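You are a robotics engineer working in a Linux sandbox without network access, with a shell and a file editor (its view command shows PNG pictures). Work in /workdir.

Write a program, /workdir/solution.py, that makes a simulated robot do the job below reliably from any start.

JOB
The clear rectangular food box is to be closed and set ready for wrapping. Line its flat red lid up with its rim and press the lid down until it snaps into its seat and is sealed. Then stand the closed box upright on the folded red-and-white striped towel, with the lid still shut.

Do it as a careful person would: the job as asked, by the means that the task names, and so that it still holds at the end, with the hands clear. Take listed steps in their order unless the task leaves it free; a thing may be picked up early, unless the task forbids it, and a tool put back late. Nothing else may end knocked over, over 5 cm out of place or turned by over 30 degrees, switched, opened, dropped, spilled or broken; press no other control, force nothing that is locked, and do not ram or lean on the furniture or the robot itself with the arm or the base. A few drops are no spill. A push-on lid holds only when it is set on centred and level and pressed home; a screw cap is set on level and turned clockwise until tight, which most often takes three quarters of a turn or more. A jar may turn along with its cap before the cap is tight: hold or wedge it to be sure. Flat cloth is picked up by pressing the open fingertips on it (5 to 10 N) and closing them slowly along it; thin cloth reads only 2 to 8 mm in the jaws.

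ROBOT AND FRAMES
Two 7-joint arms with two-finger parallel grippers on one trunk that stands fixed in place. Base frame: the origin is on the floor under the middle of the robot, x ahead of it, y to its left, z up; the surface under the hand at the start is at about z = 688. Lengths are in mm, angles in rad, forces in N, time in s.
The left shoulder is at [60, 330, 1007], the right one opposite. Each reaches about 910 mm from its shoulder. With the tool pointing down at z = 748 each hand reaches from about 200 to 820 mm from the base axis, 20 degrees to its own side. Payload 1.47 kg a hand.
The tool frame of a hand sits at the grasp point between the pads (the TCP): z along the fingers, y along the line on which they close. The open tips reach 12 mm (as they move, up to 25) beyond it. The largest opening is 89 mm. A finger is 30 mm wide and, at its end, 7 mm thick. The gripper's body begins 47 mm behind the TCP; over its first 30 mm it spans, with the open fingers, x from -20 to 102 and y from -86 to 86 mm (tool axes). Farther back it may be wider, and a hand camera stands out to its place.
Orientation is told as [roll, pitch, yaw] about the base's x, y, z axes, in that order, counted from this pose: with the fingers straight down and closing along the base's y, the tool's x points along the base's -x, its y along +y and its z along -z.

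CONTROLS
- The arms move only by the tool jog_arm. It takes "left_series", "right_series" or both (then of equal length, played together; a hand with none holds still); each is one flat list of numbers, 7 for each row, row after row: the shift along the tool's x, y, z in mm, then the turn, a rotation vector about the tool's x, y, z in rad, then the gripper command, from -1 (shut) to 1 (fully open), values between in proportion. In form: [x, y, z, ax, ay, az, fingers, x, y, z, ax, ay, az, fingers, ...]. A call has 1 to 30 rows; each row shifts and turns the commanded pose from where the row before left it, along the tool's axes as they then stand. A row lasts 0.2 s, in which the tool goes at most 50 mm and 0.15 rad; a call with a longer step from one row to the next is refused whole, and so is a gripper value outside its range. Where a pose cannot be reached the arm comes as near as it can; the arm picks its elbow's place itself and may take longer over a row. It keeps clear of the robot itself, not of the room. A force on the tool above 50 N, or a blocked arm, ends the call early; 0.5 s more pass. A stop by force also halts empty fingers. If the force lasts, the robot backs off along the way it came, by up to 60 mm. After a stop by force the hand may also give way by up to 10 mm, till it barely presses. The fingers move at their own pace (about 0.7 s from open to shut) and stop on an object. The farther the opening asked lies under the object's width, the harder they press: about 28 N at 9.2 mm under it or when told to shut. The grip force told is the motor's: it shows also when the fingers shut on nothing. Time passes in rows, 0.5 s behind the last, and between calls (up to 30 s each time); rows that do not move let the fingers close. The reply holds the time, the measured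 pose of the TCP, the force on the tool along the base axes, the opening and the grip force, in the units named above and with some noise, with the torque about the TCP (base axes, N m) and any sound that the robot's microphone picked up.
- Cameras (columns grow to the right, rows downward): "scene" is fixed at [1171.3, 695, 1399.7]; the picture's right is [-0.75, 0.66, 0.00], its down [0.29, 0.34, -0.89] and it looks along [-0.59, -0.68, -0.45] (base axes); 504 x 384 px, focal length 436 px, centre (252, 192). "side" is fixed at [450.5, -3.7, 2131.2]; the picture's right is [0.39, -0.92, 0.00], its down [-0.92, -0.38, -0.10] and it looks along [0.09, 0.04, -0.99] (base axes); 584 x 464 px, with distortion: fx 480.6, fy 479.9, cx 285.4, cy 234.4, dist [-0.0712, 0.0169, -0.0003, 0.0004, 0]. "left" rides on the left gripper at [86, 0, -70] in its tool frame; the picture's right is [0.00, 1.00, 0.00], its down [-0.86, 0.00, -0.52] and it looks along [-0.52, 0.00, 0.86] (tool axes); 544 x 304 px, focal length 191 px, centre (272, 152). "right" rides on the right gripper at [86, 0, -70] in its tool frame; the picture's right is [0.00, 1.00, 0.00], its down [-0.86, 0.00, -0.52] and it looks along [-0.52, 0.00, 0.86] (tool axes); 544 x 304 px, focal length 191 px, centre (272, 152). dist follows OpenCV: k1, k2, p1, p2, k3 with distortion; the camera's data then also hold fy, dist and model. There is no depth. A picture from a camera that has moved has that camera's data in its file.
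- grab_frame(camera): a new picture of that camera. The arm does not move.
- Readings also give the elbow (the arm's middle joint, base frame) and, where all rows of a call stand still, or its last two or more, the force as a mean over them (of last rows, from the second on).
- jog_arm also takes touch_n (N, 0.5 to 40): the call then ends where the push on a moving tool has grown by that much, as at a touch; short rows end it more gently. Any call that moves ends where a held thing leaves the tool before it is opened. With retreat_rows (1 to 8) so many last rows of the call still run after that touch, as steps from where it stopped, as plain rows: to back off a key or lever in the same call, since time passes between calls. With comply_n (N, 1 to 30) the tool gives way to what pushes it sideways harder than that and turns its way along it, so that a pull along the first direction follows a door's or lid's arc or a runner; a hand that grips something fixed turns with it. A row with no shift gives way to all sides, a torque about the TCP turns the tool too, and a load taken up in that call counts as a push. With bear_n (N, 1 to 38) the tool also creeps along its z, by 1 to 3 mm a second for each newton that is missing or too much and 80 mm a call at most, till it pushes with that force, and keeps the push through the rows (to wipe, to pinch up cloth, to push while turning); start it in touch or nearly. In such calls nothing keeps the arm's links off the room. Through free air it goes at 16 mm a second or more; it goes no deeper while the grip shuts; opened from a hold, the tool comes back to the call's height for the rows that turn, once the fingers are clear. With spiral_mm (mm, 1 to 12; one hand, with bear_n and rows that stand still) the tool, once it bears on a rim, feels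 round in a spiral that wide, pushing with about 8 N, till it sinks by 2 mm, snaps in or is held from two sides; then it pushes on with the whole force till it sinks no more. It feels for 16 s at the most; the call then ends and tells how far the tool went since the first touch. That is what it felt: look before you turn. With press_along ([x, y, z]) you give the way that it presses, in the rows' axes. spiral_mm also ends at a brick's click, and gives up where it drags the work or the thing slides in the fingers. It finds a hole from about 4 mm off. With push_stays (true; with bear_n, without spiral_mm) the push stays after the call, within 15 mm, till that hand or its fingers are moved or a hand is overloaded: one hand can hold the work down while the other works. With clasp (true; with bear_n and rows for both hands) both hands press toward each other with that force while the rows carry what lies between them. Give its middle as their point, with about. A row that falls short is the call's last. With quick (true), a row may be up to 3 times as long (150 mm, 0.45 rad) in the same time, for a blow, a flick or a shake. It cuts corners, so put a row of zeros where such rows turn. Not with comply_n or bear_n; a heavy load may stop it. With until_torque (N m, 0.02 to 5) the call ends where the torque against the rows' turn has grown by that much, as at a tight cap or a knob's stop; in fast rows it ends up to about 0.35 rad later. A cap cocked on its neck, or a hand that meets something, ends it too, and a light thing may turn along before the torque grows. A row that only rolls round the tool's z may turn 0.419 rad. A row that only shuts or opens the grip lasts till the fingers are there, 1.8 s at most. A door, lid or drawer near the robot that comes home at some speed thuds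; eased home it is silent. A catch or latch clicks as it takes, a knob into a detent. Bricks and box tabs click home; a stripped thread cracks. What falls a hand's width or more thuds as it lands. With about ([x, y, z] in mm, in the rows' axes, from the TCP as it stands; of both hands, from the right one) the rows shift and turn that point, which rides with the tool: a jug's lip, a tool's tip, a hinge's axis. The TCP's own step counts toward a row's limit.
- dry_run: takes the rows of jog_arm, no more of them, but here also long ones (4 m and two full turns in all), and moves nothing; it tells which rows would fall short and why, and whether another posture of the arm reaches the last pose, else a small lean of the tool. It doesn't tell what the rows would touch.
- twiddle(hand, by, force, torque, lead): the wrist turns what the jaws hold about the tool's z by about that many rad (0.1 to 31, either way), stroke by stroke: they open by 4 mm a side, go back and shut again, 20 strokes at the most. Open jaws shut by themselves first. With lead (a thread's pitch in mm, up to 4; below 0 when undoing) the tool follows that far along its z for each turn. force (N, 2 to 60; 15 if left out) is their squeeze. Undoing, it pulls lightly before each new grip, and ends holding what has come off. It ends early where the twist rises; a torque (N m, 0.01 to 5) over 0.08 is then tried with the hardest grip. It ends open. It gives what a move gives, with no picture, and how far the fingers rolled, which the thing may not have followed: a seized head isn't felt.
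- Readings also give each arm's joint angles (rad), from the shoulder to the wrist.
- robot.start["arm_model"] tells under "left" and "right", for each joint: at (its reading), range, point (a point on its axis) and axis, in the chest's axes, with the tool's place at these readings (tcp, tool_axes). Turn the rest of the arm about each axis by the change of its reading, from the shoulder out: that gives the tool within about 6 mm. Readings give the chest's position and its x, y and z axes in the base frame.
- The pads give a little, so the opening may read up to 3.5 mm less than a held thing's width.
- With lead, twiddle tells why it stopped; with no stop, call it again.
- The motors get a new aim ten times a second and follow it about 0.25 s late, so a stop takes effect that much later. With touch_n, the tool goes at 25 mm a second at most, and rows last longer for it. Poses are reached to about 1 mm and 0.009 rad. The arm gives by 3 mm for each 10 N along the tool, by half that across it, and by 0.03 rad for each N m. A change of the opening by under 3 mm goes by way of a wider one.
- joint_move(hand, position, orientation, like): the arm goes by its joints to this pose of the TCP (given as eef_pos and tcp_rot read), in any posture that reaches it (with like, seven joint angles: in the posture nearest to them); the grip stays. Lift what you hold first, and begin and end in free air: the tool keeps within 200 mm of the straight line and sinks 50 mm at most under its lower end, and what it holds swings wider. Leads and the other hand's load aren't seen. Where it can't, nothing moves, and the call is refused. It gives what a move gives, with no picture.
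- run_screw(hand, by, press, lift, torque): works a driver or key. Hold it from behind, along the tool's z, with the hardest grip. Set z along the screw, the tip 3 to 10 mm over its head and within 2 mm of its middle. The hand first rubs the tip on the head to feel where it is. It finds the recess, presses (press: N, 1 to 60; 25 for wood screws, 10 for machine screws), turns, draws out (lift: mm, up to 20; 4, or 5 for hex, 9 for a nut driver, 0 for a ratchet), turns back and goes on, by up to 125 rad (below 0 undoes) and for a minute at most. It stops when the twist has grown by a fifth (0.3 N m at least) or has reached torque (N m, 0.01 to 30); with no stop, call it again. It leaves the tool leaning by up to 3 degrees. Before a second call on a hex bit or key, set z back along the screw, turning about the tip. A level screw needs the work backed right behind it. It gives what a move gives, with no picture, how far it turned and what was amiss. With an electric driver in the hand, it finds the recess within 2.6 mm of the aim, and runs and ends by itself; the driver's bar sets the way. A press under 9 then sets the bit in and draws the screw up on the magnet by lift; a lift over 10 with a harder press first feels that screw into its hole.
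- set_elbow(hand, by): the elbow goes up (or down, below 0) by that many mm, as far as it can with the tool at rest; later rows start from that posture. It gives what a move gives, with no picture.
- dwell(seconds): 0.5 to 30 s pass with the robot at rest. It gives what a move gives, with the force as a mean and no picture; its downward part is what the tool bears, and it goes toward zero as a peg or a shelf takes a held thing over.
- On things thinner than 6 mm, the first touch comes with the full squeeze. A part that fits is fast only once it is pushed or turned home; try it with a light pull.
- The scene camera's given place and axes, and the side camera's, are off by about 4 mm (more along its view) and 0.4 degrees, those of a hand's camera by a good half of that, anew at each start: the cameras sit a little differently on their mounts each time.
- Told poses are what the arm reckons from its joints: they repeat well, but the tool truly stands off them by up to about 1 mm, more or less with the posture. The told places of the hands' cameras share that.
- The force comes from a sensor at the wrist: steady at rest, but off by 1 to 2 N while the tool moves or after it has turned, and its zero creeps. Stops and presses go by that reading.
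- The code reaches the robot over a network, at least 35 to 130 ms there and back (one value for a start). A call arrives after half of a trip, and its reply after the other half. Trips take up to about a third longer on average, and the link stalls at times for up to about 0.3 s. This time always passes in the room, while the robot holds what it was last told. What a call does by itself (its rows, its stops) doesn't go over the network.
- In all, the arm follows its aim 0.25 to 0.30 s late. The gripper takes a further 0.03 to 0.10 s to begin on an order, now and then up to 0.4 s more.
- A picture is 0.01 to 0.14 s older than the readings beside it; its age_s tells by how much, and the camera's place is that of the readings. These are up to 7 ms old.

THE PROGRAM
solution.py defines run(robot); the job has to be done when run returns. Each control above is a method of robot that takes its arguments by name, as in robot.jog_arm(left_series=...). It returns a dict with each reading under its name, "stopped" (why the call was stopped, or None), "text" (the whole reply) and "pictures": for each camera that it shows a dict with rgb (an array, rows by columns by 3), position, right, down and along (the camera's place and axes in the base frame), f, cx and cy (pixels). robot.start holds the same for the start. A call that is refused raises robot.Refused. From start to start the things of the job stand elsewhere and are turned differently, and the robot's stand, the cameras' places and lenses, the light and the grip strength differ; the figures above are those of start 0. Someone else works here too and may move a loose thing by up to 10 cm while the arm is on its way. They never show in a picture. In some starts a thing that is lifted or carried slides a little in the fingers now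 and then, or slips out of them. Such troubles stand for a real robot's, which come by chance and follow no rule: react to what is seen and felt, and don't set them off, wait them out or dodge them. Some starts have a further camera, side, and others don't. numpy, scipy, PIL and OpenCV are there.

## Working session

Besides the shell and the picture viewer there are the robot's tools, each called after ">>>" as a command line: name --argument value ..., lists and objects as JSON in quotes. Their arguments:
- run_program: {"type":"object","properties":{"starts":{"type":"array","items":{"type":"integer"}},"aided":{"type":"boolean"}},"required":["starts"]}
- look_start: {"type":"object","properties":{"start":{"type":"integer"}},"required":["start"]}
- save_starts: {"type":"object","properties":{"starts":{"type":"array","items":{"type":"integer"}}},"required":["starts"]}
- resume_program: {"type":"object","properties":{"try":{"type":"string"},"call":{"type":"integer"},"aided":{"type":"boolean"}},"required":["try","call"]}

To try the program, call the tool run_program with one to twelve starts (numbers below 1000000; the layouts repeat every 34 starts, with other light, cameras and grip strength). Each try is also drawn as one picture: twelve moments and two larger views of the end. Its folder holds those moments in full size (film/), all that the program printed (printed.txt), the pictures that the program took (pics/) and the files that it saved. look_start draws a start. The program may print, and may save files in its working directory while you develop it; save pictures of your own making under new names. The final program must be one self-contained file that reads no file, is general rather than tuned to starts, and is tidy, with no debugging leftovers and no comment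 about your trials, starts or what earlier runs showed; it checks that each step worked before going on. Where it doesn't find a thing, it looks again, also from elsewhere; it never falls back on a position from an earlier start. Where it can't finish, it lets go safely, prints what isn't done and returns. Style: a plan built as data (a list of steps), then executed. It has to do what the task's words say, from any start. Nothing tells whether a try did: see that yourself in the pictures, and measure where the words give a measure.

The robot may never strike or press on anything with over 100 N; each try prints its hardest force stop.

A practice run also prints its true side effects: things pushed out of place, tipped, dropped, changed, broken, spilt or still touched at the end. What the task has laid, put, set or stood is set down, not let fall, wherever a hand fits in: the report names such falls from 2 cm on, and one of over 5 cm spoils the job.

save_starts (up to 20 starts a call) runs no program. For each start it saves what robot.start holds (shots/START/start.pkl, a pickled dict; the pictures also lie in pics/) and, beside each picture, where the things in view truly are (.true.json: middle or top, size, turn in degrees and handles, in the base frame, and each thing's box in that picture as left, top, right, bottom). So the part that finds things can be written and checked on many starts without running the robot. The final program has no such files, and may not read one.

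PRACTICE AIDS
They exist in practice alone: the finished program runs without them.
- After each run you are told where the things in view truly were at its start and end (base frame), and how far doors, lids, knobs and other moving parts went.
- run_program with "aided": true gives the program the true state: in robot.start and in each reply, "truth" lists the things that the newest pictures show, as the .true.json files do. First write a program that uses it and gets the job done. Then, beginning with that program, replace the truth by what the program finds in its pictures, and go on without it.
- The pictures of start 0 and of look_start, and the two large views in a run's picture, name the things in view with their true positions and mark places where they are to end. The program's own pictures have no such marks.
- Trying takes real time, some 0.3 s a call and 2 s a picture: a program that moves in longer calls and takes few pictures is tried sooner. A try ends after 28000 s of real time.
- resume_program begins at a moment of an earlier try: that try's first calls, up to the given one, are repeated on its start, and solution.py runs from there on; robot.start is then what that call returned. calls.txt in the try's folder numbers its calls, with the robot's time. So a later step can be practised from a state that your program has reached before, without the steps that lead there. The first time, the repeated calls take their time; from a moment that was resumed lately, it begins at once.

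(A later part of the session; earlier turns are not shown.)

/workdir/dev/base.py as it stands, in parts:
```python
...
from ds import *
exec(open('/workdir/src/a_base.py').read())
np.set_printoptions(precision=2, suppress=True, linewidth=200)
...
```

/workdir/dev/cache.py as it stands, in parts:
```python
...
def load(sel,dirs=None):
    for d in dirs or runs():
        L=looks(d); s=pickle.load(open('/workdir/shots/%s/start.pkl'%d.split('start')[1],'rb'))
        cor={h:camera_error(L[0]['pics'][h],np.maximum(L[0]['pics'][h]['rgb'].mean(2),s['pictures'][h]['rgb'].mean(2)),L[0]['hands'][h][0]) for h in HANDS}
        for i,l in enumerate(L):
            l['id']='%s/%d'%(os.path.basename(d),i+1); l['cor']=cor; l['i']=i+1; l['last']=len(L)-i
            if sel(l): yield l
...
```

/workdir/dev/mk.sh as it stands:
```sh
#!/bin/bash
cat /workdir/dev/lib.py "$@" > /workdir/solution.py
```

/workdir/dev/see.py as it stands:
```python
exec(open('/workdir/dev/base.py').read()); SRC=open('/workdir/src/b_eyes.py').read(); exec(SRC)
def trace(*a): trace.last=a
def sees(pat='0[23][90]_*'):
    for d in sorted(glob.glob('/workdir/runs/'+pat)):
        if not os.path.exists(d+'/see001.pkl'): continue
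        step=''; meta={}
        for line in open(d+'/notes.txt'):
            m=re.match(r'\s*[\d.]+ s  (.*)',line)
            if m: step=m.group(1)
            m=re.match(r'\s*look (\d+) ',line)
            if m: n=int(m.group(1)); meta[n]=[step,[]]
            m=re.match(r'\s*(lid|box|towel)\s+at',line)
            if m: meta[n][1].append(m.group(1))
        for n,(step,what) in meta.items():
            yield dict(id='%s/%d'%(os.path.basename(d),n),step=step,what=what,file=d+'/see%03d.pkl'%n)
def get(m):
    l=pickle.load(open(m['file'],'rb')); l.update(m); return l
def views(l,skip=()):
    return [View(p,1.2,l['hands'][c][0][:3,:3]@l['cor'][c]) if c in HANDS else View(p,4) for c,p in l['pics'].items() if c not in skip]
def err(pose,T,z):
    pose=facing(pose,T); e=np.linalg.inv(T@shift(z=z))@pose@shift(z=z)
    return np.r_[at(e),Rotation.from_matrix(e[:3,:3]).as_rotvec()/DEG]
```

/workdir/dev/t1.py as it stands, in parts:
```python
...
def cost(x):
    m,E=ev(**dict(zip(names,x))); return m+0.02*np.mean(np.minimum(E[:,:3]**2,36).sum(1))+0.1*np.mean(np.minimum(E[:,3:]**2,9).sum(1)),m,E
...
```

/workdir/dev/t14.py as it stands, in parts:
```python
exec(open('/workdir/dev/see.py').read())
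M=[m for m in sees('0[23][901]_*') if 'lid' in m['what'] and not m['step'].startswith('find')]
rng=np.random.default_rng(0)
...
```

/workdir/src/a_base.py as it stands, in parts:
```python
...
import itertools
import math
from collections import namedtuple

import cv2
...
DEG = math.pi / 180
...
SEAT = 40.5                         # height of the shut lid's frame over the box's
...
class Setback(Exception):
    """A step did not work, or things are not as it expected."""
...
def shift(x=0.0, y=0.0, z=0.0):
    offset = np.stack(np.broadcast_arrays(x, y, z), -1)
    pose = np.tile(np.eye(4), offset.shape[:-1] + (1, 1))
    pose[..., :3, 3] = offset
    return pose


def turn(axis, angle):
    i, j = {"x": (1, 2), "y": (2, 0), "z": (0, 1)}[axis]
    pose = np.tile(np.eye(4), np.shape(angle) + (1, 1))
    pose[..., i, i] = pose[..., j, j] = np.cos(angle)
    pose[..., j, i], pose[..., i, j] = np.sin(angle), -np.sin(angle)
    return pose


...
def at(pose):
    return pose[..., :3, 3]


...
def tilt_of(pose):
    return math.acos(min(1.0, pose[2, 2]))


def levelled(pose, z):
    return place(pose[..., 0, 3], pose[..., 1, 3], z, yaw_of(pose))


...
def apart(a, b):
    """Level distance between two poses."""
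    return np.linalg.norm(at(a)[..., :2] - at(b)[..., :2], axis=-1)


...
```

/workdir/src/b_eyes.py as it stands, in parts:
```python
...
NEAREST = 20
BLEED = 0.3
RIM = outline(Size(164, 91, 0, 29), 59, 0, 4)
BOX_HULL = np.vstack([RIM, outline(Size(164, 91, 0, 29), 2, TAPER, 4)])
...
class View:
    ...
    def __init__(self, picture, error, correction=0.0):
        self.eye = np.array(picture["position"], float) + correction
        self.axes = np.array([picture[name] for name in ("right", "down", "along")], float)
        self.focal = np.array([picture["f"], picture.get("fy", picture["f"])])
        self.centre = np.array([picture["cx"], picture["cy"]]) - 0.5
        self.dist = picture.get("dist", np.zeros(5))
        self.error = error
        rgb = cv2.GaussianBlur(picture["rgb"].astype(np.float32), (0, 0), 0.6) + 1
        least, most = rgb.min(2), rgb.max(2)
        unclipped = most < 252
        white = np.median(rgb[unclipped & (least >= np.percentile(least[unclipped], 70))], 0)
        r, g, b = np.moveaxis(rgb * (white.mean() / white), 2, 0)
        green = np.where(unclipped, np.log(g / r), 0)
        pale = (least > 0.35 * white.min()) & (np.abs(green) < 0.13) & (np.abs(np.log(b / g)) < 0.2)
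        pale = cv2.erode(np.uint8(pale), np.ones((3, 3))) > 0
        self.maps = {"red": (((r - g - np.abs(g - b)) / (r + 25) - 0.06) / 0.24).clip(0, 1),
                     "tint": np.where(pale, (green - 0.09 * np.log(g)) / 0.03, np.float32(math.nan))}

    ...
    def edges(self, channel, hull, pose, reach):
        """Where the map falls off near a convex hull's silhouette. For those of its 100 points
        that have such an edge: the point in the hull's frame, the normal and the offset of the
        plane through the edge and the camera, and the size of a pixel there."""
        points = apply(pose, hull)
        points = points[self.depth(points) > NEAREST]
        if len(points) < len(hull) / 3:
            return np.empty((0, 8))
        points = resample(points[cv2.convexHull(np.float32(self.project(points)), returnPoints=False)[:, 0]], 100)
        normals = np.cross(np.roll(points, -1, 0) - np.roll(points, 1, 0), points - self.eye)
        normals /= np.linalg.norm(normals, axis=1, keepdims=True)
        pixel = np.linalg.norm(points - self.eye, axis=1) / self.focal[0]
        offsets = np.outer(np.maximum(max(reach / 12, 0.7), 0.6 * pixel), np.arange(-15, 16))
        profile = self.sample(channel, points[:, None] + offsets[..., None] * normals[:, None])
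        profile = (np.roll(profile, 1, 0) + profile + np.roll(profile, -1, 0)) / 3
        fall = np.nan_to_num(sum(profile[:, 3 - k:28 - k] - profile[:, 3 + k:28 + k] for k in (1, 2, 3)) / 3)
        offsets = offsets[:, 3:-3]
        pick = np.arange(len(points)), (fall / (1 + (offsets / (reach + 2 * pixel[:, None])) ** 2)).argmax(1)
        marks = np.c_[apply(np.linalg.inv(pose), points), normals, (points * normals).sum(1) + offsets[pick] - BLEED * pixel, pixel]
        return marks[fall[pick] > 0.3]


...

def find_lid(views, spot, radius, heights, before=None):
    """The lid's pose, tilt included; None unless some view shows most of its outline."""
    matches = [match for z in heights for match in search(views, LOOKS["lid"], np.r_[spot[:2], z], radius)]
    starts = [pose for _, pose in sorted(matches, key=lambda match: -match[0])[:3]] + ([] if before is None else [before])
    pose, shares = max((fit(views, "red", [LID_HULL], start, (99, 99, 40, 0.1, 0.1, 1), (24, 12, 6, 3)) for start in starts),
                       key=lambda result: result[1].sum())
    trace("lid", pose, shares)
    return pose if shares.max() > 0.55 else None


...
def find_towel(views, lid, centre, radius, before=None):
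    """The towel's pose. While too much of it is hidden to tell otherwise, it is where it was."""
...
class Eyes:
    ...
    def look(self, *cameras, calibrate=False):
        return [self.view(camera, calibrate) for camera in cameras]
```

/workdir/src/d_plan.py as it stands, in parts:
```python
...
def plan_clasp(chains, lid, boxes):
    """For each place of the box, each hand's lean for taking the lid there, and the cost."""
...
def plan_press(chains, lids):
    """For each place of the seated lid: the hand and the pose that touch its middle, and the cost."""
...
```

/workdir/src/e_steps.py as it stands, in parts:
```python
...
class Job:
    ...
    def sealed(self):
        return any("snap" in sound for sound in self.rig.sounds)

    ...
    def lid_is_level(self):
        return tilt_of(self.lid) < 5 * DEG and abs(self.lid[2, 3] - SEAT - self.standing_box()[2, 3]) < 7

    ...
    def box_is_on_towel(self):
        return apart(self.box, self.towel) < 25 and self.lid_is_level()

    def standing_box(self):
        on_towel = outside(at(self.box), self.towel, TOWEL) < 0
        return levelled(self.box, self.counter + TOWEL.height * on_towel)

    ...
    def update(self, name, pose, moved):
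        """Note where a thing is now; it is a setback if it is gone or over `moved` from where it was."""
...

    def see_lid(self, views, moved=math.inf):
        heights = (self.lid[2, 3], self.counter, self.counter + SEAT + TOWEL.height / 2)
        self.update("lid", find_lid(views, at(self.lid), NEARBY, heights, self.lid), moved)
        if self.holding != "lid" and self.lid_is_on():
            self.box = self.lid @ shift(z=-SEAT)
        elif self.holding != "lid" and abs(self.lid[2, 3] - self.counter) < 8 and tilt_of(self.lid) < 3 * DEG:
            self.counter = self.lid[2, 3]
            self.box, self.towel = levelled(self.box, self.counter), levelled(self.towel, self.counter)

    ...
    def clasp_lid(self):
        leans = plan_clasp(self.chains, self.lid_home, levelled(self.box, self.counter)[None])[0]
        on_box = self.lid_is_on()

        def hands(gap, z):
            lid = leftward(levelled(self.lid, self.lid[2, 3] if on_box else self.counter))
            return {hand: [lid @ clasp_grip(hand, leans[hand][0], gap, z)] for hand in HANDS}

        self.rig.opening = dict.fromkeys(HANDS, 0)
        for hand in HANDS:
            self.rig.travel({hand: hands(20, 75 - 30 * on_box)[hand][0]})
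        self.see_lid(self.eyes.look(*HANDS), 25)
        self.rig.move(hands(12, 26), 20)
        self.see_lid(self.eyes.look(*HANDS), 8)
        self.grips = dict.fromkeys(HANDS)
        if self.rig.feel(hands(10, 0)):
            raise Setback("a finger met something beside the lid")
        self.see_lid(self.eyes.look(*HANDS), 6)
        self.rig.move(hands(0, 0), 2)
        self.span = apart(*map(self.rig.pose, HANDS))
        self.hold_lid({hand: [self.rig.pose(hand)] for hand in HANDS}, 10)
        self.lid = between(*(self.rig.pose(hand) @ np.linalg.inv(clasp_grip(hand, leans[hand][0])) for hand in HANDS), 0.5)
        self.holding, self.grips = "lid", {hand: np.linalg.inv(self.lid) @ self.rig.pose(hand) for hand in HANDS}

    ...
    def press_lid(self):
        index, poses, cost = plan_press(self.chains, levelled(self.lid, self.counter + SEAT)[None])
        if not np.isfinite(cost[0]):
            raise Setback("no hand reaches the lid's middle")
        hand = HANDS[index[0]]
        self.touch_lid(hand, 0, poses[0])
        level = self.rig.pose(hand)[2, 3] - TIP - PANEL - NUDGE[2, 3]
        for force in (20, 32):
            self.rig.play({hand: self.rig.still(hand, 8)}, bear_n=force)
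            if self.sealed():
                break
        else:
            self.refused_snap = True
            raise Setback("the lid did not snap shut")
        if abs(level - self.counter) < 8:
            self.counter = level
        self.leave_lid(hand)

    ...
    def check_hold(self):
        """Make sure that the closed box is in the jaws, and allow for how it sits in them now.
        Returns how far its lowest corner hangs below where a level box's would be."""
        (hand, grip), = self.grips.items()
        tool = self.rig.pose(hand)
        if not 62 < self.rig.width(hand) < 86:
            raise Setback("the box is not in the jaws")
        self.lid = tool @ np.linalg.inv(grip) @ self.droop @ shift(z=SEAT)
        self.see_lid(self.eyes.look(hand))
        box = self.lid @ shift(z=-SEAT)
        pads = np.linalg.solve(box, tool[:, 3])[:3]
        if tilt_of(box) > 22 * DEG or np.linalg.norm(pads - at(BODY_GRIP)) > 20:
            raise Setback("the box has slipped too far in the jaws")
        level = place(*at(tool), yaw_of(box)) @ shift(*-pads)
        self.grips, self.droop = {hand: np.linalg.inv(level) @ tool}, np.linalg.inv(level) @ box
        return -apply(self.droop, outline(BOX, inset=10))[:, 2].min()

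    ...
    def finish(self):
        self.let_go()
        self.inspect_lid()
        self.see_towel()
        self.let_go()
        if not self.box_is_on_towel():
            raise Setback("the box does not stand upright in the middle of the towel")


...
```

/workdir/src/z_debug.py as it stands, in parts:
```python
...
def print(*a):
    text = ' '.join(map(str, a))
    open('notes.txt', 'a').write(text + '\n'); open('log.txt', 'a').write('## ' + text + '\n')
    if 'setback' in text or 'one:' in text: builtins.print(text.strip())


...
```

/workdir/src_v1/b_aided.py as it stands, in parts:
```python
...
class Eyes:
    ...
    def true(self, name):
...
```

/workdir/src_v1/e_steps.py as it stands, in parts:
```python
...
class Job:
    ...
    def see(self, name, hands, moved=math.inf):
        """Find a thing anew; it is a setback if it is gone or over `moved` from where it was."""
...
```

```bash
cd /workdir; python - <<'EOF'
def rep(a,b,n=1):
    global s
    assert s.count(a)==n,(a,s.count(a))
    s=s.replace(a,b)
p='/workdir/src/b_eyes.py'; s=open(p).read()
rep('''        self.maps = {"red": (((r - g - np.abs(g - b)) / (r + 25) - 0.06) / 0.24).clip(0, 1),
''','''        red = ((r - g - np.abs(g - b)) / (r + 25) - 0.06) / 0.24
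        strong = (r - g) / (0.8 * cv2.dilate(r - g, np.ones((5, 5))).clip(5))       # less where red bleeds into the dark
        self.maps = {"red": np.minimum(red, strong).clip(0, 1),
''')
rep("BLEED = 0.3\n","")
rep(" - BLEED * pixel, pixel]",", pixel]")
rep("def find_lid(views, spot, radius, heights, before=None):","def find_lid(views, spot, radius, heights, guesses=()):")
rep("[:3]] + ([] if before is None else [before])","[:3]] + list(guesses)")
open(p,'w').write(s)
p='/workdir/src/e_steps.py'; s=open(p).read()
rep('''    def see_lid(self, views, moved=math.inf):''','''    def see_lid(self, views, moved=math.inf, guesses=()):''')
rep("NEARBY, heights, self.lid), moved)","NEARBY, heights, [self.lid, *guesses]), moved)")
rep('''        self.lid = tool @ np.linalg.inv(grip) @ self.droop @ shift(z=SEAT)
        self.see_lid(self.eyes.look(hand))
''','''        if not self.sealed():
            raise Setback("the lid has popped open")
        self.lid, *tipped = tool @ turn("y", np.array([0, -10, -20]) * DEG) @ np.linalg.inv(grip) @ self.droop @ shift(z=SEAT)
        self.see_lid(self.eyes.look(hand), guesses=tipped)
''')
rep('''        return any("snap" in sound for sound in self.rig.sounds)''','''        """The lid snaps into its seat and pops out of it."""
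        return re.findall("snap|pop", " ".join(self.rig.sounds))[-1:] == ["snap"]''')
rep("tilt_of(self.lid) < 5 * DEG and","tilt_of(self.lid) < 7 * DEG and")
rep('''plan_press(self.chains, levelled(self.lid, self.counter + SEAT)[None])''','''plan_press(self.chains, self.standing_box()[None] @ shift(z=SEAT))''')
rep('''        leans = plan_clasp(self.chains, self.lid_home, levelled(self.box, self.counter)[None])[0]
''','''        leans, cost = plan_clasp(self.chains, self.lid_home, levelled(self.box, self.counter)[None])
        if not np.isfinite(cost[0]):
            raise Setback("the two hands do not reach both the lid and the box")
''')
rep('''        if not self.box_is_on_towel():
            raise Setback("the box does not stand upright in the middle of the towel")''','''        if not (self.sealed() and self.box_is_on_towel()):
            raise Setback("the box does not stand shut and upright in the middle of the towel")''')
open(p,'w').write(s)
p='/workdir/src/a_base.py'; s=open(p).read()
rep("import math\n","import math\nimport re\n")
open(p,'w').write(s)
EOF
cd dev; cat > t15.py <<'EOF'
exec(open('/workdir/dev/see.py').read())
for m in sees('0[23][901]_*'):
    if 'lid' in m['what'] and m['step'].startswith('stand'):
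        l=get(m)
        if l['truth']['lid']['tilt']>8 and l['holding']=='body':
            T=true(l,'lid'); tool=l['hands']['left'][0]; b=l['job']['lid']
            G=tool@turn('y',np.array([0,-10,-20])*DEG)@np.linalg.inv(tool)@b
            p=find_lid(views(l),at(b),140,(b[2,3],910,959),G); print(l['id'],l['truth']['lid']['tilt'],'before %.0f'%(tilt_of(b)/DEG),err(trace.last[1],T,18.5),trace.last[2])
    if 'towel' in m['what'] and m['step'].startswith('find') and m['id'].endswith('/2'):
        l=get(m); l0=pickle.load(open(m['file'].replace('002','001'),'rb')); l['pics'].update(l0['pics']); out=l['id']
        for skip in ((),('side',)):
            V=views(l,skip); c=np.array([500,0,0.]); lid=find_lid(V,c,800,range(600,1101,25)); q=trace.last[2]; c[2]=lid[2,3]
            tw=find_towel(V,lid,c,800); out+=' | dz %.1f %s towel %.0f %.2f'%(c[2]-909.5,q.round(1),apart(tw,true(l,'towel')),trace.last[2][0])
        print(out,flush=True)
EOF
python t15.py
```

```text
029_start0/2 | dz 0.7 [1. 1. 1. 1.] towel 4 2.90 | dz 0.4 [1. 1. 1.] towel 4 2.10
029_start13/2 | dz 4.1 [1.  1.  1.  0.9] towel 3 3.09 | dz 3.9 [1.  1.  0.9] towel 3 2.19
029_start3/2 | dz 4.0 [1. 1. 1. 0.] towel 9 2.09 | dz 3.9 [1. 1. 0.] towel 9 1.24
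030_start35/2 | dz 1.3 [1. 1. 1. 1.] towel 8 3.29 | dz 1.1 [1. 1. 1.] towel 9 2.38
030_start36/2 | dz 0.2 [1. 1. 1. 1.] towel 3 2.88 | dz 0.1 [1. 1. 1.] towel 3 2.06
030_start37/2 | dz 3.2 [1.  0.8 1.  0. ] towel 9 2.05 | dz 1.8 [1. 1. 0.] towel 9 1.54
030_start38/2 | dz -0.7 [1.  0.2 1.  0.1] towel 3 2.12 | dz -0.6 [1.  1.  0.1] towel 5 1.18
030_start39/2 | dz 2.8 [1. 1. 1. 1.] towel 5 3.08 | dz 2.4 [1. 1. 1.] towel 5 2.18
030_start40/2 | dz -0.1 [1. 1. 1. 1.] towel 4 3.12 | dz -0.3 [1. 1. 1.] towel 4 2.18
030_start41/2 | dz 2.4 [1. 1. 1. 1.] towel 6 3.24 | dz 2.4 [1. 1. 1.] towel 6 2.33
030_start42/2 | dz -0.3 [1. 1. 1. 1.] towel 9 3.22 | dz -1.0 [1. 1. 1.] towel 9 2.30
030_start42/20 13 before 0 [-0.91  0.57 -0.14 -0.08 -0.43 -0.54] [1.]
030_start42/22 27 before 12 [-0.47  1.17 -0.35 -1.99 -0.07  0.03] [1.]
030_start43/2 | dz 2.6 [1. 1. 1. 1.] towel 3 2.79 | dz 2.2 [1. 1. 1.] towel 3 1.89
030_start44/2 | dz 3.5 [1.  1.  1.  0.9] towel 6 2.97 | dz 3.8 [1.  1.  0.9] towel 6 2.13
030_start45/2 | dz 1.4 [1.  1.  1.  0.1] towel 2 2.18 | dz 1.4 [1.  1.  0.1] towel 9 1.28
030_start46/2 | dz -0.8 [1. 1. 1. 1.] towel 3 2.92 | dz -0.9 [1. 1. 1.] towel 9 2.08
030_start46/22 12 before 0 [-0.08  0.18 -0.07 -0.81 -0.1   0.27] [0.99]
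030_start46/24 17 before 13 [-0.18  0.1   0.48  0.24  0.19 -0.11] [1.]
030_start46/26 17 before 17 [ 0.2  -0.32  0.84 -1.49 -0.25 -0.57] [0.98]
031_start1/2 | dz 1.7 [1. 1. 1. 1.] towel 3 3.10 | dz 1.3 [1. 1. 1.] towel 3 2.16
031_start11/2 | dz 1.7 [1.  1.  1.  0.1] towel 2 2.04 | dz 1.4 [1.  1.  0.1] towel 2 1.38
031_start4/2 | dz 1.0 [1.  1.  1.  0.1] towel 3 1.85 | dz 0.4 [1.  1.  0.1] towel 11 1.19
031_start4/39 13 before 1 [-0.78 -0.25 -0.2   0.14 -0.67 -0.2 ] [0.89]
031_start5/2 | dz 0.2 [1. 1. 1. 1.] towel 3 3.18 | dz 0.1 [1. 1. 1.] towel 3 2.27
031_start6/2 | dz -1.1 [1. 1. 1. 1.] towel 4 3.04 | dz -1.3 [1. 1. 1.] towel 8 2.29
031_start9/2 | dz 1.8 [1. 1. 1. 1.] towel 5 2.90 | dz 1.4 [1. 1. 1.] towel 5 2.13
```

```bash
cd /workdir; ls; ls src; cat src/mk.sh; wc -l src/*.py
```

```text
dev
pics
runs
shots
solution.py
src
src_v1
start0
a_base.py
b_aided.py
b_eyes.py
c_arms.py
d_plan.py
e_steps.py
mk.sh
z_debug.py
z_fault.py
#!/bin/bash
cd /workdir/src; cat a_base.py $1 c_arms.py d_plan.py e_steps.py $2 > /workdir/solution.py; python -m pyflakes /workdir/solution.py 2>/dev/null; python -c "import ast;ast.parse(open('/workdir/solution.py').read())"
  166 src/a_base.py
   45 src/b_aided.py
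  223 src/b_eyes.py
  188 src/c_arms.py
  202 src/d_plan.py
  491 src/e_steps.py
   66 src/z_debug.py
   15 src/z_fault.py
 1396 total
```

```bash
cd /workdir; cat src/a_base.py src/b_eyes.py
```

```text
"""Close the clear food box with its red lid and stand it on the striped towel.

The lid is wider than a gripper opens, so both hands clasp it by its ends. The open box is first
slid to a place that both arms reach. The closed box is carried by its body, under the lid's skirt.
Poses are 4 x 4 matrices (mm); a thing's frame lies under its middle, with x along its long side.
"""
import contextlib
import itertools
import math
import re
from collections import namedtuple

import cv2
import numpy as np
from scipy.spatial.transform import Rotation

HANDS = ("left", "right")
DEG = math.pi / 180

Size = namedtuple("Size", "length width height corner")
BOX = Size(162, 90, 61, 21)         # at the rim
LID = Size(170, 98, 27, 25)         # standing on its two end tabs
TOWEL = Size(161, 161, 17, 6)
TAB_DROP = 10                       # how far the tabs hang below the lid's skirt
SEAT = 40.5                         # height of the shut lid's frame over the box's
PANEL = 23                          # height of the lid's sunken middle in its own frame

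OPEN = 89                           # the jaws' widest opening
TIP = 24                            # shut fingertips reach this far past the TCP


class Setback(Exception):
    """A step did not work, or things are not as it expected."""


class Unseen(Setback):
    """The pictures do not show a thing."""


# ---------------------------------------------------------------------------------------- geometry

def shift(x=0.0, y=0.0, z=0.0):
    offset = np.stack(np.broadcast_arrays(x, y, z), -1)
    pose = np.tile(np.eye(4), offset.shape[:-1] + (1, 1))
    pose[..., :3, 3] = offset
    return pose


def turn(axis, angle):
    i, j = {"x": (1, 2), "y": (2, 0), "z": (0, 1)}[axis]
    pose = np.tile(np.eye(4), np.shape(angle) + (1, 1))
    pose[..., i, i] = pose[..., j, j] = np.cos(angle)
    pose[..., j, i], pose[..., i, j] = np.sin(angle), -np.sin(angle)
    return pose


def place(x, y, z, yaw):
    return shift(x, y, z) @ turn("z", yaw)


def at(pose):
    return pose[..., :3, 3]


def yaw_of(pose):
    return np.arctan2(pose[..., 1, 0], pose[..., 0, 0])


def tilt_of(pose):
    return math.acos(min(1.0, pose[2, 2]))


def levelled(pose, z):
    return place(pose[..., 0, 3], pose[..., 1, 3], z, yaw_of(pose))


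def leftward(pose):
    """The same place of a symmetric thing, with its x axis pointing to the robot's left."""
    return pose @ turn("z", np.where(pose[..., 1, 0] < 0, math.pi, 0.0))


def facing(pose, like):
    """The same place of a symmetric thing, turned end for end if that is nearer to `like`."""
    return pose @ turn("z", math.pi * (pose[:3, 0] @ like[:3, 0] < 0))


def wrap(angle, period=2 * math.pi):
    return (angle + period / 2) % period - period / 2


def apart(a, b):
    """Level distance between two poses."""
    return np.linalg.norm(at(a)[..., :2] - at(b)[..., :2], axis=-1)


def drift(a, b):
    """About how far the ends of the box or the lid move from one pose to the other."""
    return apart(a, b) + LID.length / 2 * abs(wrap(yaw_of(a) - yaw_of(b), math.pi))


def between(a, b, share):
    """The level pose that share of the way from a to b."""
    point = at(a) + share * (at(b) - at(a))
    return place(*np.moveaxis(point, -1, 0), yaw_of(a) + share * wrap(yaw_of(b) - yaw_of(a)))


def apply(pose, points):
    return points @ np.swapaxes(pose[..., :3, :3], -1, -2) + at(pose)[..., None, :]


def outline(size, z=0.0, inset=0.0, step=6.0):
    """Evenly spaced points round a thing's rounded rectangle, anticlockwise."""
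    angle = np.concatenate([np.linspace(k, k + 1, 12) for k in range(4)]) * math.pi / 2
    signs = np.repeat([[1, 1], [-1, 1], [-1, -1], [1, -1]], 12, 0)
    points = (signs * (np.array(size[:2]) / 2 - size.corner)
              + (size.corner - inset) * np.c_[np.cos(angle), np.sin(angle)])
    points = resample(points, round(2 * (size.length + size.width - size.corner) / step))
    return np.c_[points, np.full(len(points), z)]


def resample(loop, count):
    closed = np.vstack([loop, loop[:1]])
    run = np.r_[0, np.cumsum(np.linalg.norm(np.diff(closed, axis=0), axis=1))]
    marks = np.linspace(0, run[-1], count, endpoint=False)
    return np.stack([np.interp(marks, run, column) for column in closed.T], 1)


def outside(points, pose, size):
    """Level distance of the points from a thing's outline, below zero within it."""
    local = (points[..., :2] - pose[:2, 3]) @ pose[:2, :2]
    over = np.abs(local) - (np.array(size[:2]) / 2 - size.corner)
    return np.linalg.norm(over.clip(0), axis=-1) + over.max(-1).clip(None, 0) - size.corner


# ------------------------------------------------------------------------------------------- grips

DOWN = np.diag([-1.0, 1.0, -1.0, 1.0])      # the tool at roll, pitch and yaw zero
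AHEAD = turn("z", math.pi) @ DOWN           # fingers down, camera toward +x
WALL_LEAN = 6 * DEG                         # the box's walls taper by this much
BODY_GRIP = shift(-57, 0, 23.5) @ AHEAD @ turn("y", 67 * DEG)


def face_grip(facing, distance, along, z, outward, side, lean):
    """The tool from above at an upright face of a thing, closing across that face. The wrist leans
    off the face by `outward`, and by `lean` away from the camera, which is on the given side."""
    return (turn("z", facing) @ shift(distance, along, z) @ turn("y", outward)
            @ turn("z", side * math.pi / 2) @ AHEAD @ turn("y", lean))


def wall_grip(wall, along, side, lean, tip=0.0):
    """A pinch on one of the open box's four walls; `tip` leans it further, for more reach."""
    distance = np.where(wall % 2, BOX.width, BOX.length) / 2 - 5
    return face_grip(wall * math.pi / 2, distance, along, BOX.height - 1, WALL_LEAN + tip, side, lean)


def clasp_grip(hand, lean, gap=0.0, z=0.0):
    """Shut fingers that bear with their step on the lid's tab, both cameras on its -y side."""
    facing, side = (0.0, -1) if hand == "left" else (math.pi, 1)
    return face_grip(facing, LID.length / 2 + gap, 0, 21 + z, 13 * DEG, side, lean) @ shift(0, 13 * side, -14)


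def backed(pose, distance):
    """The tool drawn back along its own axis."""
    return pose @ shift(z=-distance)


# ------------------------------------------------------------------------------------------ seeing

LID_HULL = np.vstack([outline(Size(168, 96.5, 0, 29.5), z, inset, 4) for z, inset in ((8, 0), (24.5, 0), (26.5, 2), (27.5, 7.5))]
                     + [list(itertools.product((-84, 84), (-19, 19), [0]))])
TAPER = 12
NEAREST = 20
RIM = outline(Size(164, 91, 0, 29), 59, 0, 4)
BOX_HULL = np.vstack([RIM, outline(Size(164, 91, 0, 29), 2, TAPER, 4)])
OPEN_FINGERS = [np.array([[x, side * y, z] for x in (-16, 14.5) for y, z in ((45, 11), (51.5, 11), (53.5, -25), (45, -25))])
                for side in (-1, 1)]

# How a thing is looked for: the map that shows it, its outline, the heights of its foot and its
# top, how far the foot is set in, the grain of the search, and the widths of the patches to wipe
# from the map and of the gaps to fill in it.
Look = namedtuple("Look", "channel size foot top taper cell wipe fill")
LOOKS = {"lid": Look("red", Size(169, 97, 0, 29), 8, 26, 0, 8, 40, 0),
         "box": Look("tint", Size(161, 89, 0, 26), 2, BOX.height, TAPER, 4, 0, 0),
         "towel": Look("red", TOWEL, 2, TOWEL.height - 2, 0, 8, 0, 24)}


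class View:
    """A picture's camera, and maps of it in which a thing stands about 1 above its surroundings:
    "red" for the lid and the towel, "tint" for the clear box's faint tint. NaN means unknown."""

    def __init__(self, picture, error, correction=0.0):
        self.eye = np.array(picture["position"], float) + correction
        self.axes = np.array([picture[name] for name in ("right", "down", "along")], float)
        self.focal = np.array([picture["f"], picture.get("fy", picture["f"])])
        self.centre = np.array([picture["cx"], picture["cy"]]) - 0.5
        self.dist = picture.get("dist", np.zeros(5))
        self.error = error
        rgb = cv2.GaussianBlur(picture["rgb"].astype(np.float32), (0, 0), 0.6) + 1
        least, most = rgb.min(2), rgb.max(2)
        unclipped = most < 252
        white = np.median(rgb[unclipped & (least >= np.percentile(least[unclipped], 70))], 0)
        r, g, b = np.moveaxis(rgb * (white.mean() / white), 2, 0)
        green = np.where(unclipped, np.log(g / r), 0)
        pale = (least > 0.35 * white.min()) & (np.abs(green) < 0.13) & (np.abs(np.log(b / g)) < 0.2)
        pale = cv2.erode(np.uint8(pale), np.ones((3, 3))) > 0
        red = ((r - g - np.abs(g - b)) / (r + 25) - 0.06) / 0.24
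        strong = (r - g) / (0.8 * cv2.dilate(r - g, np.ones((5, 5))).clip(5))       # less where red bleeds into the dark
        self.maps = {"red": np.minimum(red, strong).clip(0, 1),
                     "tint": np.where(pale, (green - 0.09 * np.log(g)) / 0.03, np.float32(math.nan))}

    def depth(self, points):
        return (points - self.eye) @ self.axes[2]

    def project(self, points):
        x, y, depth = np.moveaxis((points - self.eye) @ self.axes.T, -1, 0)
        x, y = (np.where(depth > NEAREST, value / depth.clip(NEAREST), 9) for value in (x, y))
        k1, k2, p1, p2, k3 = self.dist
        rr = (x * x + y * y).clip(None, 4)
        scale = 1 + rr * (k1 + rr * (k2 + rr * k3))
        return self.centre + self.focal * np.stack([x * scale + 2 * p1 * x * y + p2 * (rr + 2 * x * x),
                                                    y * scale + 2 * p2 * x * y + p1 * (rr + 2 * y * y)], -1)

    def sample(self, channel, points):
        pixels = self.project(points).astype(np.float32)
        return cv2.remap(self.maps[channel], pixels, None, cv2.INTER_LINEAR, borderValue=math.nan)

    def hide(self, points):
        """Make unknown what lies behind these points' hull."""
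        if self.depth(points).min() > NEAREST:
            for values in self.maps.values():
                cv2.fillConvexPoly(values, cv2.convexHull(self.project(points).round().astype(np.int32)), math.nan)

    def edges(self, channel, hull, pose, reach):
        """Where the map falls off near a convex hull's silhouette. For those of its 100 points
        that have such an edge: the point in the hull's frame, the normal and the offset of the
        plane through the edge and the camera, and the size of a pixel there."""
        points = apply(pose, hull)
        points = points[self.depth(points) > NEAREST]
        if len(points) < len(hull) / 3:
            return np.empty((0, 8))
        points = resample(points[cv2.convexHull(np.float32(self.project(points)), returnPoints=False)[:, 0]], 100)
        normals = np.cross(np.roll(points, -1, 0) - np.roll(points, 1, 0), points - self.eye)
        normals /= np.linalg.norm(normals, axis=1, keepdims=True)
        pixel = np.linalg.norm(points - self.eye, axis=1) / self.focal[0]
        offsets = np.outer(np.maximum(max(reach / 12, 0.7), 0.6 * pixel), np.arange(-15, 16))
        profile = self.sample(channel, points[:, None] + offsets[..., None] * normals[:, None])
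        profile = (np.roll(profile, 1, 0) + profile + np.roll(profile, -1, 0)) / 3
        fall = np.nan_to_num(sum(profile[:, 3 - k:28 - k] - profile[:, 3 + k:28 + k] for k in (1, 2, 3)) / 3)
        offsets = offsets[:, 3:-3]
        pick = np.arange(len(points)), (fall / (1 + (offsets / (reach + 2 * pixel[:, None])) ** 2)).argmax(1)
        marks = np.c_[apply(np.linalg.inv(pose), points), normals, (points * normals).sum(1) + offsets[pick], pixel]
        return marks[fall[pick] > 0.3]


def fit(views, channel, hulls, start, spread, reaches):
    """The pose near `start` that lays the hulls' silhouettes on the edges in the views, and the
    share of them that then fits in each view. `spread` is how far the pose may be off along and
    about the base's axes. Each camera may also be off, by its error."""
    pose, slips = start.copy(), np.zeros((len(views), 3))
    errors = [view.error * math.hypot(1, np.linalg.norm(at(start) - view.eye) / 500) for view in views]
    stiffness = np.r_[spread, np.repeat(errors, 3)] ** -2.0
    for reach in reaches:
        marks = [np.vstack([view.edges(channel, hull, shift(*slip) @ pose, reach) for hull in hulls])
                 for view, slip in zip(views, slips)]
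        owner = np.repeat(np.eye(len(views)), [len(part) for part in marks], 0)
        points, normals, levels, pixel = np.split(np.vstack(marks), [3, 6, 7], 1)
        noise = np.hypot(0.6, 0.5 * pixel[:, 0])
        for scale in np.hypot(noise, reach / np.array([[2], [4], [6]])):
            arms = points @ pose[:3, :3].T
            miss = levels[:, 0] - (normals * (arms + at(pose) + owner @ slips)).sum(1)
            slopes = np.c_[normals, np.cross(arms, normals), np.repeat(owner, 3, 1) * np.tile(normals, len(views))]
            pulls = slopes.T * (0.5 * scale / (scale ** 2 + miss ** 2)) ** 2
            turned = Rotation.from_matrix(pose[:3, :3] @ start[:3, :3].T).as_rotvec()
            gone = np.r_[at(pose) - at(start), turned, slips.ravel()]
            step = np.linalg.solve(pulls @ slopes + np.diag(stiffness), pulls @ miss - stiffness * gone)
            pose[:3, 3] += step[:3]
            pose[:3, :3] = Rotation.from_rotvec(step[3:6]).as_matrix() @ pose[:3, :3]
            slips += step[6:].reshape(-1, 3)
    return pose, (np.abs(miss) < 2 * noise) @ owner / 100 / len(hulls)


def slopes(views, look, plane, near_side):
    """The sum of the views' slopes on a level plane, each of length 1 at the most. A thing's foot
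    bounds it on a camera's near side and its top on the far side; only that side's slopes count."""
    total = np.zeros((2,) + plane.shape[:2], np.float32)
    for view in views:
        values = view.sample(look.channel, plane)
        known = np.float32(np.isfinite(values))
        values = np.nan_to_num(values)
        for operation, width in ((cv2.MORPH_OPEN, look.wipe), (cv2.MORPH_CLOSE, look.fill)):
            values = cv2.morphologyEx(values, operation, np.ones((width // look.cell | 1,) * 2))
        values, weight = (cv2.GaussianBlur(part, (0, 0), 1) for part in (values * known, known))
        slope = np.array(np.gradient(values / weight.clip(0.01))[::-1])
        steepness = np.hypot(*slope)
        x, y, z = np.moveaxis(plane - view.eye, -1, 0)
        near = slope[0] * x + slope[1] * y > -z * steepness * look.taper / (look.top - look.foot)
        total += slope / np.maximum(0.2, steepness) * ((near == near_side) & (weight > 0.8))
    return total


def search(views, look, centre, radius, count=1):
    """The level poses, at the centre's height and within `radius` of it, whose silhouettes agree
    best with the slopes in the views, each with its score: 1 for a full match in one view."""
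    margin = math.ceil(math.hypot(*look.size[:2]) / 2 / look.cell) + 1
    ticks = np.arange(-margin - radius // look.cell, margin + radius // look.cell + 1) * look.cell
    yaws = np.linspace(0, math.pi, 180 // look.cell, endpoint=False)
    scores = np.zeros((len(yaws),) + (len(ticks) - 2 * margin,) * 2, np.float32)
    for height, inset, near_side in ((look.foot, look.taper, True), (look.top, 0, False)):
        field = slopes(views, look, centre + np.stack(np.broadcast_arrays(ticks, ticks[:, None], height), -1), near_side)
        for score, ring in zip(scores, apply(turn("z", yaws), outline(look.size, 0, inset, 2))):
            run_x, run_y, _ = (np.roll(ring, -1, 0) - np.roll(ring, 1, 0)).T
            x, y, _ = (ring / look.cell + margin).round().astype(int).T
            for part, inward in zip(field, (-run_y, run_x)):
                kernel = np.zeros((2 * margin + 1,) * 2, np.float32)
                np.add.at(kernel, (y, x), inward / np.hypot(run_x, run_y).sum())
                score += cv2.matchTemplate(part, kernel, cv2.TM_CCORR)
    peaks = scores.max(0)
    y, x = np.nonzero(peaks == cv2.dilate(peaks, np.ones((7, 7))))
    y, x = np.array([y, x])[:, np.argsort(-peaks[y, x])[:count]]
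    poses = place(centre[0] + ticks[x + margin], centre[1] + ticks[y + margin], centre[2], yaws[scores[:, y, x].argmax(0)])
    return list(zip(peaks[y, x], poses))


def find_lid(views, spot, radius, heights, guesses=()):
    """The lid's pose, tilt included; None unless some view shows most of its outline."""
    matches = [match for z in heights for match in search(views, LOOKS["lid"], np.r_[spot[:2], z], radius)]
    starts = [pose for _, pose in sorted(matches, key=lambda match: -match[0])[:3]] + list(guesses)
    pose, shares = max((fit(views, "red", [LID_HULL], start, (99, 99, 40, 0.1, 0.1, 1), (24, 12, 6, 3)) for start in starts),
                       key=lambda result: result[1].sum())
    trace("lid", pose, shares)
    return pose if shares.max() > 0.55 else None


def find_box(views, centre, radius, before=None):
    """The open box's likeliest pose on the counter, and the shares of its outline in the two views
    that show it best, added up. A place that fits hardly better than its last one is not believed."""
    starts = [(0.0, pose) for _, pose in search(views, LOOKS["box"], centre, radius, 6)]
    results = []
    for bonus, start in starts + ([] if before is None else [(0.08, before)]):
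        pose, shares = fit(views, "tint", [RIM, BOX_HULL], start, (20, 20, 0.5, 1e-3, 1e-3, 0.3), (12, 6, 3, 3))
        results.append((shares.sum() + bonus, pose, np.sort(shares)[-2:].sum()))
    trace("box", *max(results, key=lambda result: result[0])[1:])
    return max(results, key=lambda result: result[0])[1:]


def find_towel(views, lid, centre, radius, before=None):
    """The towel's pose. While too much of it is hidden to tell otherwise, it is where it was."""
    for view in views:
        view.hide(apply(lid, LID_HULL * [1.12, 1.15, 1]))
    (score, pose), = search(views, LOOKS["towel"], centre, radius)
    trace("towel", pose, np.array([score, 0 if before is None else search(views, LOOKS["towel"], at(before), 0)[0][0]]))
    if score > 0.7 and (before is None or score > 1.3 * search(views, LOOKS["towel"], at(before), 0)[0][0]):
        return pose
    return before


def camera_error(picture, backdrop, tool):
    """How far a hand's camera sits from its told place, in the tool's axes, going by where it shows
    the open fingers. `backdrop` is a grey picture in which they are dark on a light ground."""
    view = View(picture, 0.01)
    view.maps["dark"] = np.float32(backdrop) / -50
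    seen, _ = fit([view], "dark", OPEN_FINGERS, tool, (6, 6, 6, 1e-4, 1e-4, 1e-4), (8, 4, 2, 2))
    return (at(tool) - at(seen)) @ tool[:3, :3]


class Eyes:
    """The cameras, with what has been learnt about how those on the hands sit."""

    def __init__(self, rig):
        self.rig = rig
        self.fixed = [camera for camera in rig.now["pictures"] if camera not in HANDS]
        self.mounts, self.backdrops, self.errors = {}, {}, dict.fromkeys(HANDS, np.zeros(3))
        for hand in HANDS:
            picture, back = rig.now["pictures"][hand], np.linalg.inv(rig.pose(hand))
            self.mounts[hand] = apply(back, np.array([picture["position"]]))[0], back[:3, :3] @ picture["along"]
            self.backdrops[hand] = picture["rgb"].mean(2) * (rig.width(hand) > OPEN - 1)

    def view(self, camera, calibrate=False):
        picture = self.rig.call("grab_frame", camera=camera)["pictures"][camera]
        if camera in self.fixed:
            return View(picture, 4)
        tool = self.rig.pose(camera)
        if calibrate and self.rig.width(camera) > OPEN - 1:
            self.backdrops[camera] = np.maximum(self.backdrops[camera], picture["rgb"].mean(2))
            self.errors[camera] = camera_error(picture, self.backdrops[camera], tool)
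        return View(picture, 1.2, tool[:3, :3] @ self.errors[camera])

    def look(self, *cameras, calibrate=False):
        return [self.view(camera, calibrate) for camera in cameras]
```

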